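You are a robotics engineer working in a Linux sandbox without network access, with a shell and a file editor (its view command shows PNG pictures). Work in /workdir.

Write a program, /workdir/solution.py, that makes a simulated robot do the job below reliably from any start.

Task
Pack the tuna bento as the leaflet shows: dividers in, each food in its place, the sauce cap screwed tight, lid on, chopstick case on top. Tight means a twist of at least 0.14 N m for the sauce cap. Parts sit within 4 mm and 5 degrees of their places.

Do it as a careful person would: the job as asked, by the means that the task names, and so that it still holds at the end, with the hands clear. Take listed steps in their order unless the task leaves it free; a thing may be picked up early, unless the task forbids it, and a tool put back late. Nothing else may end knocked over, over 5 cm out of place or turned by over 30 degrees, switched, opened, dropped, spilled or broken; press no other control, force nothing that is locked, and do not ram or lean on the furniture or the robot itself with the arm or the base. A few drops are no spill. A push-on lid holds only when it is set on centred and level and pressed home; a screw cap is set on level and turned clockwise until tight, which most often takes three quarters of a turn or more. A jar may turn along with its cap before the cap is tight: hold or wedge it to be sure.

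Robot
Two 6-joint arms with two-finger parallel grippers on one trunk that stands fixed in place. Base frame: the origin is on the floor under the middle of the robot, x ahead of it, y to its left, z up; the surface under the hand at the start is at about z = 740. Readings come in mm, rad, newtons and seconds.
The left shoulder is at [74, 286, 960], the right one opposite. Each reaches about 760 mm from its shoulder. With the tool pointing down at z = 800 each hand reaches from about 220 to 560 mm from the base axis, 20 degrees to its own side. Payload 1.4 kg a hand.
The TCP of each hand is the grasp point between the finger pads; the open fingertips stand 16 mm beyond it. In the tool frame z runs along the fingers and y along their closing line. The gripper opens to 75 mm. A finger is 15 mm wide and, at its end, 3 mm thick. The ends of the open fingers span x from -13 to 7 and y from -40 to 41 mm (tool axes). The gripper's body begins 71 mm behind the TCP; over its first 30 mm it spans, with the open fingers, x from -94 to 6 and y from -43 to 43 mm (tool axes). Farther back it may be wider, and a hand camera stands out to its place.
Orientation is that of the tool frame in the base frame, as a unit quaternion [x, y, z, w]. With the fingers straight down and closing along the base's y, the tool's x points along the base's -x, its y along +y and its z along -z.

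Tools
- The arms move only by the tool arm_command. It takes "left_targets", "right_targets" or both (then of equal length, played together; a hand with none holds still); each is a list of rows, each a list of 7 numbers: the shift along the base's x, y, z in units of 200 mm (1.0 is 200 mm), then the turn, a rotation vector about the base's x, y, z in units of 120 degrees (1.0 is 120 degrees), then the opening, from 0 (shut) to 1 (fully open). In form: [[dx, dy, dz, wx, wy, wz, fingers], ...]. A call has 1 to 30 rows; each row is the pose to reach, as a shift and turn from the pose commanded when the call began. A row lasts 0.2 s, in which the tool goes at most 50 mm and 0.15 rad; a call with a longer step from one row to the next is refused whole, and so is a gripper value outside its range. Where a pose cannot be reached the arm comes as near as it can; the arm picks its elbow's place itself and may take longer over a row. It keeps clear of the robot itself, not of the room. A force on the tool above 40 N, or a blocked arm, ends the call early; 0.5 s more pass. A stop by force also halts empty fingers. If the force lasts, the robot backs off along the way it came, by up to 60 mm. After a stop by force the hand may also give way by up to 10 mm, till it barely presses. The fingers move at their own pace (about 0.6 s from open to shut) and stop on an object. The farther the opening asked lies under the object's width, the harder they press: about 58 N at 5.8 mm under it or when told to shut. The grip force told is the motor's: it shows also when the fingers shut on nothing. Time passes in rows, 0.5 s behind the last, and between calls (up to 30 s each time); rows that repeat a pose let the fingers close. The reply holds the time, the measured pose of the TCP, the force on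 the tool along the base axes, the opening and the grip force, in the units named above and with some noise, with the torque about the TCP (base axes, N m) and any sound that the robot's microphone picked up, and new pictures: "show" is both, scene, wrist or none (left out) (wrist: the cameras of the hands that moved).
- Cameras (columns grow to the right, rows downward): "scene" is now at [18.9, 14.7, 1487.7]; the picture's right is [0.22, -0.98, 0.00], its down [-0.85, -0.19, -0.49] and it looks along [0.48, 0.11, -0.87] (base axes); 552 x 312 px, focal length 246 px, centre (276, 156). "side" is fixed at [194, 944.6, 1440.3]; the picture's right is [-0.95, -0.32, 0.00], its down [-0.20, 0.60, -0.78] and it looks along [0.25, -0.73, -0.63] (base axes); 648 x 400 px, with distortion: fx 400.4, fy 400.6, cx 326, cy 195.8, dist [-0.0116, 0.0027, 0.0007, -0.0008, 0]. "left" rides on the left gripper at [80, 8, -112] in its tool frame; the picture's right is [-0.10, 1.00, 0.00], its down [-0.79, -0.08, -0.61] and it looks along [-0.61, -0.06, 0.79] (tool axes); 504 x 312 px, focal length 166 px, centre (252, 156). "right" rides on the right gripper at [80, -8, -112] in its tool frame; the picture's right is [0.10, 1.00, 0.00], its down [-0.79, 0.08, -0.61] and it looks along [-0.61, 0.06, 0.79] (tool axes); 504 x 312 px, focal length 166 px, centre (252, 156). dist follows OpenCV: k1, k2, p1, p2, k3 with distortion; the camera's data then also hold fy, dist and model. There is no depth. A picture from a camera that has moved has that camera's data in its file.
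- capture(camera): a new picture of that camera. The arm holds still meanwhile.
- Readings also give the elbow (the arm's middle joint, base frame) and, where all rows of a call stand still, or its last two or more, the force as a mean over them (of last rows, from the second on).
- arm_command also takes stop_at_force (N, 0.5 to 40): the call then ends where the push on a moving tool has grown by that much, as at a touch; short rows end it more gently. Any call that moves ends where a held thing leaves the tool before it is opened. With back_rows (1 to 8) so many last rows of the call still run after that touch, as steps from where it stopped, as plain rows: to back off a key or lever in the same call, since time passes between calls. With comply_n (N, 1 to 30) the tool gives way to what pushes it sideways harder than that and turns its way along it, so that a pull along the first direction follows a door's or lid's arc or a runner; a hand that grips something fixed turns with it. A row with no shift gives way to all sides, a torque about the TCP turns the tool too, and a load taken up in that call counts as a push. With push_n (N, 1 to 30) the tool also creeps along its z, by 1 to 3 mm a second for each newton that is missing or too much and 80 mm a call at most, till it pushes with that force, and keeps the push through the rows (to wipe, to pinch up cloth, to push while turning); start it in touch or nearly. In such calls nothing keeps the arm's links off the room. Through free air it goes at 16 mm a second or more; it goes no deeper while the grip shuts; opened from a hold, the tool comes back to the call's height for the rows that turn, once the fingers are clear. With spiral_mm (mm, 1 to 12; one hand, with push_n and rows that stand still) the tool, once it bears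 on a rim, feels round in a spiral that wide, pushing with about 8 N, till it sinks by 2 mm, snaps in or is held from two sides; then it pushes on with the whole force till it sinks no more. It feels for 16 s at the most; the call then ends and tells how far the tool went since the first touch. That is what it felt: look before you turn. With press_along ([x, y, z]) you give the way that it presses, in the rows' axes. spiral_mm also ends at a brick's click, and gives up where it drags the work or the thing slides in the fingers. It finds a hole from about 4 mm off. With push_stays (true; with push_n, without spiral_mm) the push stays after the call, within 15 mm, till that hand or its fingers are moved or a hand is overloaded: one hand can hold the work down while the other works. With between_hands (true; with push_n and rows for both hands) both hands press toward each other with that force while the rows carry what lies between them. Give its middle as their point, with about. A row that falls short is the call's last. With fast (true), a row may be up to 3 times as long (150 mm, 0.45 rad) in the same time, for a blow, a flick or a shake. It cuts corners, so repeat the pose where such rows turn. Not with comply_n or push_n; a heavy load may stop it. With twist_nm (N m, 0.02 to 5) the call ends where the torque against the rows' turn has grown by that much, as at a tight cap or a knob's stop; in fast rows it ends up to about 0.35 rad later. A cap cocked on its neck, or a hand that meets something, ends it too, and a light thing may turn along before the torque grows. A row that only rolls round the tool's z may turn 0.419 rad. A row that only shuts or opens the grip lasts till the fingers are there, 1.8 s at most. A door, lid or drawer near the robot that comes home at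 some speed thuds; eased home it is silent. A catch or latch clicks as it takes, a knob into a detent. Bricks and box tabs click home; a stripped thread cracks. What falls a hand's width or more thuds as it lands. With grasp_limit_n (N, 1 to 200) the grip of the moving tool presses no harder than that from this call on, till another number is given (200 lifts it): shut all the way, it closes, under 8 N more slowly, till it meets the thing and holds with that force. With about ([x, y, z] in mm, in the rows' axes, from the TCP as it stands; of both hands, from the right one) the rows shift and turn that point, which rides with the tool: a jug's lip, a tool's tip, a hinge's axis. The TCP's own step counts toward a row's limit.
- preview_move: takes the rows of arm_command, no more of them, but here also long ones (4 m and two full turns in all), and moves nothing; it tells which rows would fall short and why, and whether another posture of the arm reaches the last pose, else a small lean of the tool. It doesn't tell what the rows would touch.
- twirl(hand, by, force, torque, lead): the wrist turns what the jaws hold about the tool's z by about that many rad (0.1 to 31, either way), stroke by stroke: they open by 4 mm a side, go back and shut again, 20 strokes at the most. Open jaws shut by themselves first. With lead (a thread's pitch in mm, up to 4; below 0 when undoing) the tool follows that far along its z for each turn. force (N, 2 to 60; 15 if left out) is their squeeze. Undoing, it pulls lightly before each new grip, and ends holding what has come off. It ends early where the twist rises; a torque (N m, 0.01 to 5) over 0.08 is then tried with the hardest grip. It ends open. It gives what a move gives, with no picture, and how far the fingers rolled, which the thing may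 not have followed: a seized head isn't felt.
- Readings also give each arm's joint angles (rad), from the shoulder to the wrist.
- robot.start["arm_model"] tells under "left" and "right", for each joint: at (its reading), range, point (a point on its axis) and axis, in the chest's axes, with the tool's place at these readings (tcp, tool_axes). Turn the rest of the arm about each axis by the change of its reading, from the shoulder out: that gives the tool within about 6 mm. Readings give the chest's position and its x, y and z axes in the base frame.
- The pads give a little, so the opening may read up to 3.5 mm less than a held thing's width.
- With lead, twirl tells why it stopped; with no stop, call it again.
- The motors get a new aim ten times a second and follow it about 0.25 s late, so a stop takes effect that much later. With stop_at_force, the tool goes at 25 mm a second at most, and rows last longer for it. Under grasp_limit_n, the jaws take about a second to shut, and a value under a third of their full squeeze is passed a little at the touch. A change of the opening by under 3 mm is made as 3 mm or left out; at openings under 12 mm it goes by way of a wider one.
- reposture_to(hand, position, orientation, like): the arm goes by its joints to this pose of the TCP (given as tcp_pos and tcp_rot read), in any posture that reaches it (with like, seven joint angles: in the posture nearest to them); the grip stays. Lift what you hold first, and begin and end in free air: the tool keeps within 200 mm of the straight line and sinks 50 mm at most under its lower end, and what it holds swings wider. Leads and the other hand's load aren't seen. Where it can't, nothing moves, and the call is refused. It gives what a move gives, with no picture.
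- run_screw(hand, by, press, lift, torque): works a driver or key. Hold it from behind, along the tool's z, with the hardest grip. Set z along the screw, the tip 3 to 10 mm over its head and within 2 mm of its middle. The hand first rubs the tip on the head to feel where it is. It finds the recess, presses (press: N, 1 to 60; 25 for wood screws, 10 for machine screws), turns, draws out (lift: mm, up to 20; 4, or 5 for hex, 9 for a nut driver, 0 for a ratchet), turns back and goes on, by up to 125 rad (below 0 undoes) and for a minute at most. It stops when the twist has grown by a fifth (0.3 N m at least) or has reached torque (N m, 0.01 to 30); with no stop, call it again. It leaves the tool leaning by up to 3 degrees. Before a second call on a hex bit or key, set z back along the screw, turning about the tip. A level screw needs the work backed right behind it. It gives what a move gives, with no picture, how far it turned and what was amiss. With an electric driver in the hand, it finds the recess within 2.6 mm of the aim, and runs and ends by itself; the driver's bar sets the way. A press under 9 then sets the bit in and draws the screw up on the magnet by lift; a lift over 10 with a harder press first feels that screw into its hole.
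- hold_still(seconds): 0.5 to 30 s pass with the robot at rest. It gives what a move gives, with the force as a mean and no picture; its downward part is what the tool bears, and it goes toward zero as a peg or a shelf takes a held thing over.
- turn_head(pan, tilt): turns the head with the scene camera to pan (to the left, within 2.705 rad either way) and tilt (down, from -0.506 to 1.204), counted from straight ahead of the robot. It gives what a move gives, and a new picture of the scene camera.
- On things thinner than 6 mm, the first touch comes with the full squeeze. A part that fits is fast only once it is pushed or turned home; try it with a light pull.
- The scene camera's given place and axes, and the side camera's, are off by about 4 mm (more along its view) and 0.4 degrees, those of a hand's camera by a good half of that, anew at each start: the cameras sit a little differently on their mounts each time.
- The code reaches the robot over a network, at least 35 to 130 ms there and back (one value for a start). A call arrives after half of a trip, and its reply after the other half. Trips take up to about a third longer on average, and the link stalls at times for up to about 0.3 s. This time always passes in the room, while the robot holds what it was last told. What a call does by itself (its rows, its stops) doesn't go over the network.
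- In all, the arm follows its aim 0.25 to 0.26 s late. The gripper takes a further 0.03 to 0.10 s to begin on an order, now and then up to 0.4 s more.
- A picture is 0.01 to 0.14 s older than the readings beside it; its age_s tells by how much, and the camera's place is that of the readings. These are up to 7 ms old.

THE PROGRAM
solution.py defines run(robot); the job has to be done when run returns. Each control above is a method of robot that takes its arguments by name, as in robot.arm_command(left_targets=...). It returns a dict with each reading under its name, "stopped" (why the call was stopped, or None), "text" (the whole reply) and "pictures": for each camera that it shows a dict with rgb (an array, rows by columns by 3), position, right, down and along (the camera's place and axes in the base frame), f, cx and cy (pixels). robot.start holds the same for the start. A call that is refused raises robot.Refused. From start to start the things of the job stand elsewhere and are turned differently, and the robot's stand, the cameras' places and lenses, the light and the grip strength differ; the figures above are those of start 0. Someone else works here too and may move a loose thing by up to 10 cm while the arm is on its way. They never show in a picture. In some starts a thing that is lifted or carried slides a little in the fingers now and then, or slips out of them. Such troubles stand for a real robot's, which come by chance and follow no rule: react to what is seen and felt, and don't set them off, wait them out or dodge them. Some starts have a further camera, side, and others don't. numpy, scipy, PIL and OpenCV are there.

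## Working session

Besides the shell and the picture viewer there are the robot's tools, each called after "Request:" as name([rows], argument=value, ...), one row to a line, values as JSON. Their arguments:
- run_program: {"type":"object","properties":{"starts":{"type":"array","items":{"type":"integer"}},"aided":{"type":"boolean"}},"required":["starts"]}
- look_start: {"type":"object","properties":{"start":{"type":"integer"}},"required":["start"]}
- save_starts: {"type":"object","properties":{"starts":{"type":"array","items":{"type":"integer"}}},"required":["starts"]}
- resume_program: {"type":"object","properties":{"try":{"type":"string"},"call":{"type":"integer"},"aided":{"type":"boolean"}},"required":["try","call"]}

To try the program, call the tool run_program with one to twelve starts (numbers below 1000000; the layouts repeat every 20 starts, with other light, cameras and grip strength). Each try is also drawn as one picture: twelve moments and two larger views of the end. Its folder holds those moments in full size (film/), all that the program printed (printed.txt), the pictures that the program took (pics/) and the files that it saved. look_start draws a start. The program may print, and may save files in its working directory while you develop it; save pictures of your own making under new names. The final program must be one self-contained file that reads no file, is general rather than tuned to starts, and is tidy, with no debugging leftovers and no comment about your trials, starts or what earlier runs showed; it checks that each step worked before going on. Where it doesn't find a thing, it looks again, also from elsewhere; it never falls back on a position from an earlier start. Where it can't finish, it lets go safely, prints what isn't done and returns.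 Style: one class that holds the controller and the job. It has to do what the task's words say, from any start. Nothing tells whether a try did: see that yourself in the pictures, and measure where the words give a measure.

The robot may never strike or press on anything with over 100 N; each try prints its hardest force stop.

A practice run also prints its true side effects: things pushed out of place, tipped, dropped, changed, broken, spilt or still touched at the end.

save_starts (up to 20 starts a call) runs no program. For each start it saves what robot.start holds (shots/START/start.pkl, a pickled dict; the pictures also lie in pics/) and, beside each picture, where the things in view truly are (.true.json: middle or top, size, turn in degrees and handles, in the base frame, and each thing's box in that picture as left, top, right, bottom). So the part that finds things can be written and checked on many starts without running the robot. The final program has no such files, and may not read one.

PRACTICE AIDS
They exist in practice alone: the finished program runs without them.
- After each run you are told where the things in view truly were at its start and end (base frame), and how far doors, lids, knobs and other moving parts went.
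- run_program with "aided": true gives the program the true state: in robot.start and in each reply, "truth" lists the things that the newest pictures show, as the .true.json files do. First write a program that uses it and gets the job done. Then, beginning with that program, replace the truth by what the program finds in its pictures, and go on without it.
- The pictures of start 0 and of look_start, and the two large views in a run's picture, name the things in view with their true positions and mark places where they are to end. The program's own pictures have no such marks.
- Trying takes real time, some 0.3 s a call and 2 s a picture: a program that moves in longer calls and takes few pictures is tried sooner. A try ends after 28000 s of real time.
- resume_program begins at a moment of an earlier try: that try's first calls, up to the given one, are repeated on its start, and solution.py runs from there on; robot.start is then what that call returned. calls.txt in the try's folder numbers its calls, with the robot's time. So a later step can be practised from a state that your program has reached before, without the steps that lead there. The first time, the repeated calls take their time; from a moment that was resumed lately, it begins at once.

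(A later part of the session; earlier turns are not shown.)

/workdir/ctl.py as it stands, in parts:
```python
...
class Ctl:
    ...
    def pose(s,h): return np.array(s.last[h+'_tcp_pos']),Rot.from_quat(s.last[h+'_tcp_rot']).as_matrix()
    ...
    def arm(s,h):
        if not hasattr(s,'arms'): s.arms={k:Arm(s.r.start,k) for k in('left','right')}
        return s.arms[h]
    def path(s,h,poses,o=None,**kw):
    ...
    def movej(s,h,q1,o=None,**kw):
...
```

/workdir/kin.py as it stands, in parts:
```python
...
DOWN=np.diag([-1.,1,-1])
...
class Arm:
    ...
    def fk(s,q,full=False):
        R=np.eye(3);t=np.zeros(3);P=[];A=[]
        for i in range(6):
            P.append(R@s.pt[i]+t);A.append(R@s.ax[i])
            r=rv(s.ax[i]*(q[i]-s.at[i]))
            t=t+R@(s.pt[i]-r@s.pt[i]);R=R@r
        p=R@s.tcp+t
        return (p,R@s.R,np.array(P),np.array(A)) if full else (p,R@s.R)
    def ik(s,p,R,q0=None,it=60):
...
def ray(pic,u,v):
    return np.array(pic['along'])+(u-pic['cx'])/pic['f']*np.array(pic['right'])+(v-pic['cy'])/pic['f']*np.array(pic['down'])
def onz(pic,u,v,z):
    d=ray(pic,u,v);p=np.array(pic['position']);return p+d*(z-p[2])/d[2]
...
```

```bash
cd /workdir; cat > solution.py <<'E'
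import os,sys,time
sys.path.insert(0,'/workdir')
from ctl import *
np.set_printoptions(precision=1,suppress=True,linewidth=200)
def run(robot):
    c=Ctl(robot); h='right'; a=c.arm(h); rng=np.random.default_rng(0)
    def qq():
        q=c.q(h); return a.ik(*c.pose(h),q)[0]
    B=np.array([5.5,26,10,9,14.5,12])*1e-3
    q0,_=a.ik(np.array([420,-150,860]),DOWN,c.q(h)); c.movej(h,q0)
    def err(t): 
        p,R=a.fk(t); return np.r_[c.pose(h)[0]-p,np.degrees(Rot.from_matrix(c.pose(h)[1]@R.T).as_rotvec())]
    for amp in(1.5,2.0):
        E=[];Q=[]
        for k in range(8):
            t=q0+rng.uniform(-1,1,6)*.01
            c.path(h,[a.fk(t)]+[a.fk(t+B*amp*f*(-1)**(i//2)*[1,1,1,-1,1,1]*(.5 if i==0 else 1)) for i,f in enumerate(np.linspace(1,.3,24))]+[a.fk(t)]); E.append(err(t));Q.append((qq()-t)*1e3)
        print('shake',amp,'mean',np.mean(E,0),'sd',np.std(E,0),'q',np.mean(Q,0),np.std(Q,0))
    for k in range(12):
        t=q0+rng.uniform(-1,1,6)*.02; out=[]; push=np.zeros(6); last=np.zeros(6)
        for it in range(6):
            q=qq(); e=t-q; s=np.sign(e)*(abs(e)>np.array([1,1.5,3,3,3,4])*1e-3)
            push=np.where(s==last,push+.002,0); last=s
            qc=np.where(s!=0,t+s*(B+push),q)
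            c.path(h,[a.fk(qc)]*3); out.append(err(t)[:3])
        print('loop',*out,(qq()-t)*1e3)
    t=q0.copy(); c.path(h,[a.fk(t-.05)]*2);c.path(h,[a.fk(t)]*3); o=[]
    for k in range(24):
        t[2]+=.0015; c.path(h,[a.fk(t)]*3); o.append((qq()-q0)*1e3)
    print(np.array(o).T)
E
```

```text
(no output)
```

Request:
run_program(starts=[4], aided=true)

```text
start 4: the program crashed; ended at 182 s after 90 calls; force stops 0; side effects: none; picture: runs/010_start4/film.png
truly, at the start (base frame, mm): bento box middle [470.0, 20.0, 777.0], turned -90.0 degrees; long divider middle [343.0, 20.0, 767.0], turned -90.0 degrees; bento lid middle [344.0, 408.0, 761.0], turned 9.0 degrees; short divider middle [305.0, 20.0, 767.0], turned -90.0 degrees; short divider middle [267.0, 20.0, 767.0], turned -90.0 degrees; rice ball middle [601.0, -179.0, 754.0], turned 128.0 degrees; omelette slice middle [410.0, -382.0, 761.0], turned -42.0 degrees; cucumber roll middle [224.0, -105.0, 757.0], turned -155.0 degrees; rice ball middle [589.0, -266.0, 760.0], turned 82.0 degrees; omelette slice middle [541.0, -374.0, 761.0], turned 114.0 degrees; cucumber roll middle [271.0, -264.0, 762.0], turned 25.0 degrees; seared tuna slice middle [292.0, -363.0, 758.0], turned 40.0 degrees; seared tuna slice middle [430.0, -265.0, 758.0], turned -90.0 degrees; seared tuna slice middle [514.0, -289.0, 758.0], turned 47.0 degrees; bean cup middle [258.0, -167.0, 763.0], turned 153.0 degrees; ginger cup middle [340.0, -152.0, 763.0], turned 27.0 degrees
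truly, at the end (base frame, mm): bento box middle [470.0, 20.0, 777.0], turned -90.0 degrees; long divider middle [343.0, 20.0, 767.0], turned -90.0 degrees; bento lid middle [344.0, 408.0, 761.0], turned 9.0 degrees; short divider middle [305.0, 20.0, 767.0], turned -90.0 degrees; short divider middle [267.0, 20.0, 767.0], turned -90.0 degrees; rice ball middle [601.0, -179.0, 754.0], turned 128.0 degrees; omelette slice middle [410.0, -382.0, 761.0], turned -42.0 degrees; cucumber roll middle [224.0, -105.0, 757.0], turned -155.0 degrees; rice ball middle [589.0, -266.0, 760.0], turned 82.0 degrees; omelette slice middle [541.0, -374.0, 761.0], turned 114.0 degrees; cucumber roll middle [271.0, -264.0, 762.0], turned 25.0 degrees; seared tuna slice middle [292.0, -363.0, 758.0], turned 40.0 degrees; seared tuna slice middle [430.0, -265.0, 758.0], turned -90.0 degrees; seared tuna slice middle [514.0, -289.0, 758.0], turned 47.0 degrees; bean cup middle [258.0, -167.0, 763.0], turned 153.0 degrees; ginger cup middle [340.0, -152.0, 763.0], turned 27.0 degrees
 q [-0.8  3.4  4.7 -0.8  0.3  0.9] [1.  2.2 2.9 2.3 0.9 1.1]
loop [1.9 0.2 0.1] [0.1 1.1 0. ] [ 1.1 -0.5 -0.3] [-0.5  1.  -0.6] [ 0.1 -1.  -0.6] [-0.9  0.7 -1.1] [ 2.8  2.3  1.3 -0.4 -0.3 -2.6]
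loop [-1.3 -0.8 -1. ] [ 1.1 -1.  -1.2] [-0.5 -0.6 -0.6] [-0.1 -1.1 -1.2] [-0.1 -0.3 -0.7] [-0.1 -0.7 -1.1] [-0.7  3.3 -0.5  0.7  1.7 -1.9]
loop [ 0.2 -1.5 -1.6] [-0.6  0.4 -2.1] [-0.1 -1.1 -1.9] [ 0.2 -0.2  0.7] [-0.   0.2  0.2] [ 0.2 -0.5  0.1] [-1.1  1.8 -3.   3.2  0.8 -0.2]
loop [-1.3  0.5 -2.6] [-0.8 -0.7 -2.5] [-0.5 -0.6 -1.2] [-0.6 -0.6 -1. ] [0.  0.4 0.4] [ 0.3 -1.  -0.1] [-1.2  1.4 -1.6  1.7  2.7 -3.5]
loop [ 0.8  0.8 -0.8] [ 0.6  0.9 -1.2] [-0.   0.1 -0.8] [ 0.2  0.8 -0.5] [ 0.1 -0.  -0.9] [ 0.2  0.5 -0.4] [ 1.2  1.4 -1.  -0.6  0.9  1.3]
loop [-2.6 -1.3 -3.3] [-2.6 -1.3 -3.2] [-1.5 -0.4 -2.4] [-0.9 -0.6  0. ] [-1.4  0.4 -1.1] [-0.5 -1.3 -0.6] [-3.6 -0.8  4.2 -0.5 -2.1  1.7]
loop [0.7 0.5 0.8] [1.1 1.1 1.4] [-0.6  0.4 -0.4] [-0.6  0.8  0.2] [-0.  -0.4  0.1] [-0.7  0.5 -0.4] [ 3.6 -0.6  2.6 -1.3  3.5 -3.2]
loop [-0.4 -0.7 -2.4] [-2.8 -0.2 -1.4] [-0.8 -1.5 -1.4] [-0.9  0.4 -1.4] [-0.6 -1.3 -0.9] [-0.5  0.6  0.3] [ 1.4 -3.4  4.1 -2.7 -0.6  1.9]
loop [-1.9 -1.1 -2.2] [-1.4  0.5 -1.5] [-0.8 -1.2 -1.2] [-1.6  0.6 -1. ] [-0.9 -1.  -1.7] [-1.2  1.  -1.1] [ 4.4  1.7  2.1 -0.4  2.2 -0.6]
loop [-2.2  0.1 -2.5] [-1.5 -0.5 -0.7] [-0.6  0.9 -1.6] [-0.1  0.  -0.8] [-0.4  0.6 -1.3] [-0.2 -0.1 -0.8] [ 0.5  0.5  2.2 -2.   1.9  2.9]
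loop [-2.3  1.2 -2.6] [-1.7 -0.6 -2.5] [-0.7  0.2  0.9] [-0.8 -0.5 -0.1] [-1.2 -0.   0.3] [-0.7 -1.  -0. ] [-1.6 -2.7  4.8 -0.8  0.4 -1. ]
loop [-0.2 -1.2 -1.1] [-1.7  0.1 -0.5] [-0.6 -0.8 -1. ] [-0.3 -0.5  0.3] [-0.6 -0.8 -1.8] [-0.7  0.7 -0.9] [ 2.6  1.6  1.3 -1.1 -0.  -2.4]
Traceback (most recent call last):
  File "solution.py", line 27, in run
    t=q0.copy(); c.path(h,[a.fk(t-.05)]*2);c.path(h,[a.fk(t)]*3); o=[]
                 ~~~~~~^^^^^^^^^^^^^^^^^^^
  File "/workdir/ctl.py", line 43, in path
    r=s.r.arm_command(**{h+'_targets':[[float(x) for x in row] for row in rows]},**kw)
Refused: row 1 steps farther than a row can; nothing moved
```

```bash
cd /workdir
mkdir -p src exp; python3 - <<'E'
import pickle,numpy as np
from kin import *
np.set_printoptions(precision=4,suppress=True)
for h in('left','right'):
    X=[];P=[];G=[]
    for k in range(20):
        s=pickle.load(open(f'shots/{k}/start.pkl','rb')); p=s['pictures'][h]; R=Rot.from_quat(s[h+'_tcp_rot']).as_matrix()
        X.append(R.T@np.array([p['right'],p['down'],p['along']]).T); P.append(R.T@(p['position']-s[h+'_tcp_pos']))
        a=Arm(s,h); t,Rr,Pp,A=a.fk(np.array([0,0,np.pi/2,np.pi/2,np.pi/2,0]),True); G.append(np.r_[Pp[1],Pp[2,2],Pp[3,[0,2]],Pp[4,2],Pp[5,0],t])
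    print(h,np.mean(P,0),np.std(P,0),Rot.from_matrix(np.mean(X,0)).as_rotvec(),np.std(X,0).max()); print(np.mean(X,0).T); print(np.mean(G,0))
s=pickle.load(open('shots/4/start.pkl','rb'));sd=s['pictures']['side'];sc=s['pictures']['scene']
def tri(obs):
    A=np.zeros((3,3));b=np.zeros(3)
    for p,u,v in obs:
        d=ray(p,u,v);d/=np.linalg.norm(d);M=np.eye(3)-np.outer(d,d);A+=M;b+=M@p['position']
    return np.linalg.solve(A,b)
s0=pickle.load(open('shots/0/start.pkl','rb'))
print('platform corner',tri([(s0['pictures']['side'],1082/2.5,700/2.5),(s0['pictures']['scene'],497/3,611/3)]),tri([(s0['pictures']['side'],1436/2.5,783/2.5),(s0['pictures']['scene'],250/3,888/3)]))
for uv in[(1157,226),(1082,700)]: print(onz(s0['pictures']['side'],uv[0]/2.5,uv[1]/2.5,893))
print('table',[onz(s0['pictures']['scene'],u/3,v/3,740).round() for u,v in[(190,483),(492,73),(1460,765),(1468,205)]],[onz(s0['pictures']['side'],u/2.5,v/2.5,740).round() for u,v in[(1096,222),(665,168)]])
print('board',[onz(s0['pictures']['side'],u/2.5,v/2.5,750).round() for u,v in[(515,713),(880,818),(828,269)]],onz(s0['pictures']['scene'],1260/3,674/3,750).round())
E
```

```text
left [  79.4992    7.9556 -111.4945] [0.6937 0.5023 0.1572] [-0.4965 -0.5476  1.6013] 0.001287922275452007
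[[-0.0973  0.9953  0.0001]
 [-0.7869 -0.0768 -0.6122]
 [-0.6093 -0.0596  0.7907]]
[  80.0765  299.9478  960.005  1224.0161  325.0709 1284.0034 1209.9924
  325.079   281.081   299.9311 1043.7069]
right [  79.4623   -7.6284 -112.0013] [0.4163 0.3493 0.2041] [-0.5337 -0.4838  1.4155] 0.0013740969836523137
[[ 0.0974  0.9952 -0.0002]
 [-0.7869  0.0769 -0.6122]
 [-0.6093  0.0598  0.7907]]
[  79.9666 -300.0084  960.005  1224.0043  324.9588 1284.0113 1210.0004
  324.953   280.9623 -300.0706 1043.7012]
platform corner [163.8195 379.6741 796.0667] [-77.6597 431.624  858.2979]
[ 164.529  -336.4082  893.    ]
[161.2273 466.85   893.    ]
table [array([248., 818., 740.]), array([1042.,  819.,  740.]), array([ 246., -548.,  740.]), array([1062., -704.,  740.])] [array([ 253., -678.,  740.]), array([1025., -663.,  740.])]
board [array([611., 511., 750.]), array([287., 509., 750.]), array([ 613., -359.,  750.])] [ 289. -363.  750.]
```

```bash
cd /workdir; ls -la . src exp tmp runs | head -120
```

```text
.:
total 68
drwxr-xr-x 10 agent agent 4096 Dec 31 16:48 .
drwxr-xr-x 22 root  root  4096 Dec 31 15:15 ..
drwxr-xr-x  2 agent agent 4096 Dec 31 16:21 __pycache__
-rw-r--r--  1 agent agent 2797 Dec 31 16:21 ctl.py
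drwxr-xr-x  2 agent agent 4096 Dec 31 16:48 exp
-rw-r--r--  1 agent agent 1918 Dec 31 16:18 kin.py
-rw-r--r--  1 agent agent  566 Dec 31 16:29 mont.py
drwxr-xr-x  2 agent agent 4096 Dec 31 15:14 pics
drwxr-xr-x 12 agent agent 4096 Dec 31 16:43 runs
drwxr-xr-x 22 agent agent 4096 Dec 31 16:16 shots
-rw-r--r--  1 agent agent 1506 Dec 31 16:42 solution.py
drwxr-xr-x  2 agent agent 4096 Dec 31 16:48 src
drwxr-xr-x  3 agent agent 4096 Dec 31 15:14 start0
-rw-r--r--  1 agent agent  737 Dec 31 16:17 summ.py
drwxr-xr-x  2 agent agent 4096 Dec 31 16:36 tmp
-rw-r--r--  1 agent agent  251 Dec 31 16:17 up.py

exp:
total 8
drwxr-xr-x  2 agent agent 4096 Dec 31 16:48 .
drwxr-xr-x 10 agent agent 4096 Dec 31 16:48 ..

runs:
total 48
drwxr-xr-x 12 agent agent 4096 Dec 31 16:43 .
drwxr-xr-x 10 agent agent 4096 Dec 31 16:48 ..
drwxr-xr-x  3 agent agent 4096 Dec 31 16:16 002_start1
drwxr-xr-x  4 agent agent 4096 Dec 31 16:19 003_start4
drwxr-xr-x  4 agent agent 4096 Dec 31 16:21 004_start4
drwxr-xr-x  4 agent agent 4096 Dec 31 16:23 005_start4
drwxr-xr-x  4 agent agent 4096 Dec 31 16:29 006_start4
drwxr-xr-x  4 agent agent 4096 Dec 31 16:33 007_start24
drwxr-xr-x  4 agent agent 4096 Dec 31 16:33 007_start4
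drwxr-xr-x  4 agent agent 4096 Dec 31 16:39 008_start4
drwxr-xr-x  4 agent agent 4096 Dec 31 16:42 009_start4
drwxr-xr-x  4 agent agent 4096 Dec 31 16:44 010_start4

src:
total 8
drwxr-xr-x  2 agent agent 4096 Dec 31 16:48 .
drwxr-xr-x 10 agent agent 4096 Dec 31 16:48 ..

tmp:
total 16940
drwxr-xr-x  2 agent agent    4096 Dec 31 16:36 .
drwxr-xr-x 10 agent agent    4096 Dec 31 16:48 ..
-rw-r--r--  1 agent agent 1646475 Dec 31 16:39 a.png
-rw-r--r--  1 agent agent 2737382 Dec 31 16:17 all0.png
-rw-r--r--  1 agent agent 2560499 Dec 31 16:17 all10.png
-rw-r--r--  1 agent agent    2872 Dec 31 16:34 armerr.py
-rw-r--r--  1 agent agent    3060 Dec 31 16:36 armfit.py
-rw-r--r--  1 agent agent 3335443 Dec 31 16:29 b.png
-rw-r--r--  1 agent agent 1157216 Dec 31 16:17 c.png
-rw-r--r--  1 agent agent 2008588 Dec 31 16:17 d.png
-rw-r--r--  1 agent agent    2799 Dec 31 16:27 fitleaf.py
-rw-r--r--  1 agent agent    3059 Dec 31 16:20 leafposes.pkl
-rw-r--r--  1 agent agent  658508 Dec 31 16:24 panel3.png
-rw-r--r--  1 agent agent  678337 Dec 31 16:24 panel4.png
-rw-r--r--  1 agent agent  587632 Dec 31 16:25 panel5.png
-rw-r--r--  1 agent agent  544802 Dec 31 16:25 panel6.png
-rw-r--r--  1 agent agent  674251 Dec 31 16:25 panel7.png
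-rw-r--r--  1 agent agent  656401 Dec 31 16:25 panel8.png
-rw-r--r--  1 agent agent    2831 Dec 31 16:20 plan_leaf.py
-rw-r--r--  1 agent agent     952 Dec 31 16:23 sr.py
-rw-r--r--  1 agent agent    2506 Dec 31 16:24 sr2.py
-rw-r--r--  1 agent agent   31673 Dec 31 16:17 summ.txt
-rw-r--r--  1 agent agent     970 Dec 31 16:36 track.py
```

```bash
cd /workdir; cat kin.py; cat ctl.py; cat mont.py; cat tmp/armerr.py
```

```text
import numpy as np
from scipy.spatial.transform import Rotation as Rot
def rv(v): return Rot.from_rotvec(v).as_matrix()
def Rz(a): return rv([0,0,a])
def Ry(a): return rv([0,a,0])
def Rx(a): return rv([a,0,0])
DOWN=np.diag([-1.,1,-1])
IDX=[0,1,3,4,5,6]
class Arm:
    def __init__(s,start,hand):
        m=start['arm_model'][hand]
        C=np.array(start['chest axes']).T; c=np.array(start['chest position'])
        s.at=np.array(m['at'])[IDX]; s.rng=np.array(m['range'])[IDX]
        s.pt=np.array(m['point'])[IDX]@C.T+c
        ax=np.array(m['axis'])[IDX]@C.T; s.ax=ax/np.linalg.norm(ax,axis=1)[:,None]
        s.tcp=C@m['tcp']+c
        s.R=Rot.from_matrix(C@np.array(m['tool_axes']).T).as_matrix()
    def fk(s,q,full=False):
        R=np.eye(3);t=np.zeros(3);P=[];A=[]
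        for i in range(6):
            P.append(R@s.pt[i]+t);A.append(R@s.ax[i])
            r=rv(s.ax[i]*(q[i]-s.at[i]))
            t=t+R@(s.pt[i]-r@s.pt[i]);R=R@r
        p=R@s.tcp+t
        return (p,R@s.R,np.array(P),np.array(A)) if full else (p,R@s.R)
    def ik(s,p,R,q0=None,it=60):
        q=np.array(s.at if q0 is None else q0,float)
        for _ in range(it):
            pp,RR,P,A=s.fk(q,True)
            e=np.r_[p-pp,200*Rot.from_matrix(R@RR.T).as_rotvec()]
            if np.linalg.norm(e)<0.05:break
            J=np.vstack([np.cross(A,pp-P).T,200*A.T])
            d=np.linalg.solve(J.T@J+30*np.eye(6),J.T@e)
            q=np.clip(q+d*min(1,0.4/np.abs(d).max()),s.rng[:,0],s.rng[:,1])
        return q,np.linalg.norm(e)
def ray(pic,u,v):
    return np.array(pic['along'])+(u-pic['cx'])/pic['f']*np.array(pic['right'])+(v-pic['cy'])/pic['f']*np.array(pic['down'])
def onz(pic,u,v,z):
    d=ray(pic,u,v);p=np.array(pic['position']);return p+d*(z-p[2])/d[2]
def proj(pic,P):
    d=np.array(P)-pic['position'];z=d@pic['along']
    return np.stack([pic['cx']+pic['f']*(d@pic['right'])/z,pic['cy']+pic['f']*(d@pic['down'])/z],-1)
import numpy as np, pickle
from kin import *
class Ctl:
    def __init__(s,robot):
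        s.r=robot; s.last=robot.start
        s.cmd={h:(np.array(s.last[h+'_tcp_pos']),Rot.from_quat(s.last[h+'_tcp_rot']).as_matrix()) for h in('left','right')}
        s.open={h:s.last[h+'_width']/75 for h in('left','right')}
        s.log=[]
    def pose(s,h): return np.array(s.last[h+'_tcp_pos']),Rot.from_quat(s.last[h+'_tcp_rot']).as_matrix()
    def keep(s,tag,r):
        s.last={**s.last,**r}; s.log.append((tag,dict(s.last),dict(s.cmd)))
        return r
    def move(s,h,p=None,R=None,o=None,step=40,ast=0.14,hold=0,**kw):
        p0,R0=s.cmd[h]; p=p0 if p is None else np.array(p,float); R=R0 if R is None else R
        o=s.open[h] if o is None else o
        w=Rot.from_matrix(R@R0.T).as_rotvec(); d=p-p0
        n=max(1,int(np.ceil(max(np.linalg.norm(d)/step,np.linalg.norm(w)/ast))))
        fr=[(i+1)/n for i in range(n)]+[1]*hold
        done=0
        while fr:
            part,fr=fr[:30],fr[30:]
            rows=[[*(d*(f-done)/200),*(w*(f-done)/np.radians(120)),min(1,o)] for f in part]
            r=s.r.arm_command(**{h+'_targets':[[float(x) for x in row] for row in rows]},**kw)
            done=part[-1]
            s.cmd[h]=(p0+d*done,rv(w*done)@R0); s.open[h]=o
            s.keep('move '+h,r)
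            if r['stopped']:
                print('STOP',r['stopped']); s.cmd[h]=s.pose(h); break
        return r
    def cap(s,c,tag=''):
        r=s.r.capture(camera=c); s.keep('cap '+c+' '+tag,r); return r['pictures'][c]
    def save(s): pickle.dump(s.log,open('log.pkl','wb'))
    def q(s,h): return np.array(s.last[h+'_joint angles'])[IDX]
    def arm(s,h):
        if not hasattr(s,'arms'): s.arms={k:Arm(s.r.start,k) for k in('left','right')}
        return s.arms[h]
    def path(s,h,poses,o=None,**kw):
        o=s.open[h] if o is None else o
        while poses:
            part,poses=poses[:30],poses[30:]
            p0,R0=s.cmd[h]
            rows=[[*((p-p0)/200),*(Rot.from_matrix(R@R0.T).as_rotvec()/np.radians(120)),min(1,o)] for p,R in part]
            r=s.r.arm_command(**{h+'_targets':[[float(x) for x in row] for row in rows]},**kw)
            s.cmd[h]=part[-1]; s.open[h]=o
            s.keep('path '+h,r)
            bad=[k for k in r if 'out of reach' in k]
            if r['stopped'] or bad:
                print('STOP',r['stopped'],[r[k] for k in bad]); s.cmd[h]=s.pose(h); break
        return r
    def movej(s,h,q1,o=None,**kw):
        a=s.arm(h); q0,_=a.ik(*s.cmd[h],s.q(h))
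        n=2
        while True:
            ps=[a.fk(q0+(q1-q0)*i/n) for i in range(n+1)]
            if all(np.linalg.norm(b[0]-c[0])<42 and Rot.from_matrix(b[1]@c[1].T).magnitude()<0.135 for b,c in zip(ps,ps[1:])): break
            n+=1
        return s.path(h,ps[1:],o,**kw)
import sys,pickle,cv2,numpy as np
def pics(run): return [(t,r['pictures'][t.split()[1]],r) for t,r,_ in pickle.load(open(run+'/log.pkl','rb')) if t.startswith('cap')]
def grid(ims,n,out='tmp/a.png'):
    h=max(i.shape[0] for i in ims);w=max(i.shape[1] for i in ims)
    ims=[cv2.copyMakeBorder(i,0,h-i.shape[0],0,w-i.shape[1],0) for i in ims]
    ims+=[np.zeros_like(ims[0])]*(-len(ims)%n)
    cv2.imwrite(out,np.vstack([np.hstack(ims[i:i+n]) for i in range(0,len(ims),n)])[...,::-1])
def up(im,k): return cv2.resize(im,None,fx=k,fy=k,interpolation=cv2.INTER_CUBIC)
import sys; sys.path.insert(0,'/workdir')
from kin import *; from mont import *
from scipy.ndimage import map_coordinates
np.set_printoptions(precision=2,suppress=True,linewidth=170)
def T(R,p): M=np.eye(4);M[:3,:3]=R;M[:3,3]=p;return M
def camT(p): return T(Rot.from_matrix(np.array([p['right'],p['down'],p['along']]).T).as_matrix(),p['position'])
def ex(d): return T(rv(d[3:]),d[:3])
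def pr(P): return P[...,:2]/P[...,2:]*166.2+[251.5,155.5]
def fitbox(pic,TB,ia,ib,M=None):
    im=pic['rgb'].astype('f4'); F=cv2.GaussianBlur(im[...,0]-1.5*im[...,1]+0*im[...,2],(0,0),0.6); F=np.maximum(F,0)
    t=np.linspace(-.95,.95,60); o=np.ones(60)
    P=np.vstack([np.c_[ia*t,s*ib*o,55*o] for s in(-1,1)]+[np.c_[s*ia*o,ib*t,55*o] for s in(-1,1)])
    N=np.repeat([[0,1,0],[0,-1,0],[1,0,0],[-1,0,0]],60,0)*1.; D=np.repeat([[1,0,0],[1,0,0],[0,1,0],[0,1,0]],60,0)*1.
    if M is None: M=np.linalg.inv(camT(pic))@TB
    for rg in(30,20,10,5,3,2,2):
        C=P@M[:3,:3].T+M[:3,3]; uv=pr(C); d=pr(C+D@M[:3,:3].T)-uv; n=np.c_[-d[:,1],d[:,0]]/np.linalg.norm(d,axis=1)[:,None]
        n*=np.sign(((pr(C+N@M[:3,:3].T)-uv)*n).sum(1))[:,None]
        ok=(C[:,2]>20)&(uv[:,0]>4)&(uv[:,0]<499)&(uv[:,1]>4)&(uv[:,1]<307)&~((abs(uv[:,0]-252)<(uv[:,1]-128)*1.0+50)&(uv[:,1]>128)&(abs(uv[:,0]-252)<130))
        s=np.arange(-rg-1,rg+1.01,.25); pts=uv[:,None]+n[:,None]*s[None,:,None]
        v=map_coordinates(F,[pts[...,1],pts[...,0]],order=3 if rg<4 else 1,mode='nearest')
        if rg>4: v=np.minimum(v,30)
        g=v[:,8:]-v[:,:-8]; k=g[:,1:-1].argmax(1)+1; i=np.arange(len(k)); a,b,c=g[i,k-1],g[i,k],g[i,k+1]
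        off=s[4:-4][k]+.25*np.clip((a-c)/(2*(a-2*b+c)-1e-6),-1,1); ok&=b>10; tg=uv+n*off[:,None]
        for it in range(5):
            C=P@M[:3,:3].T+M[:3,3]; r=((tg-pr(C))*n).sum(1)
            gp=np.c_[n*166.2/C[:,2:],-(n*C[:,:2]).sum(1)*166.2/C[:,2]**2]; J=np.c_[gp,np.cross(C,gp)]
            w=ok/(1+(r/(0.15*rg))**2) 
            dd=np.linalg.solve((J*w[:,None]).T@J+np.diag([1e-3]*3+[30]*3),(J*w[:,None]).T@r); M=ex(dd)@M
    g=ok&(abs(r)<.5); fitbox.obs=(P[g]/[ia,ib,55],tg[g],n[g])
    return M,np.median(np.abs(r[ok])),[int((ok&(abs(r)<.6))[j*60:j*60+60].sum()) for j in range(4)]
if __name__=='__main__':
    run=sys.argv[1]; TB=T(Rz(-np.pi/2),[470,20,750]); D=[]
    for t,p,r in pics(run):
        h=t.split()[1]
        if 'open' in t: continue
        M,res,n=fitbox(p,TB,119.5,84); Ct=TB@np.linalg.inv(M)
        tool=T(Rot.from_quat(r[h+'_tcp_rot']).as_matrix(),r[h+'_tcp_pos'])
        X=np.linalg.inv(tool)@camT(p); tt=Ct@np.linalg.inv(X)
        D.append((h,t,np.array(r[h+'_joint angles'])[IDX],tool,X,Ct,res,n,fitbox.obs))
        if len(sys.argv)>2 and h==sys.argv[2]: print(t[4:].ljust(13),D[-1][2],'dp',tt[:3,3]-tool[:3,3],'dr',np.degrees(Rot.from_matrix(tt[:3,:3]@tool[:3,:3].T).as_rotvec()),round(res,2),n)
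    pickle.dump(D,open(run+'/fit.pkl','wb'))
```

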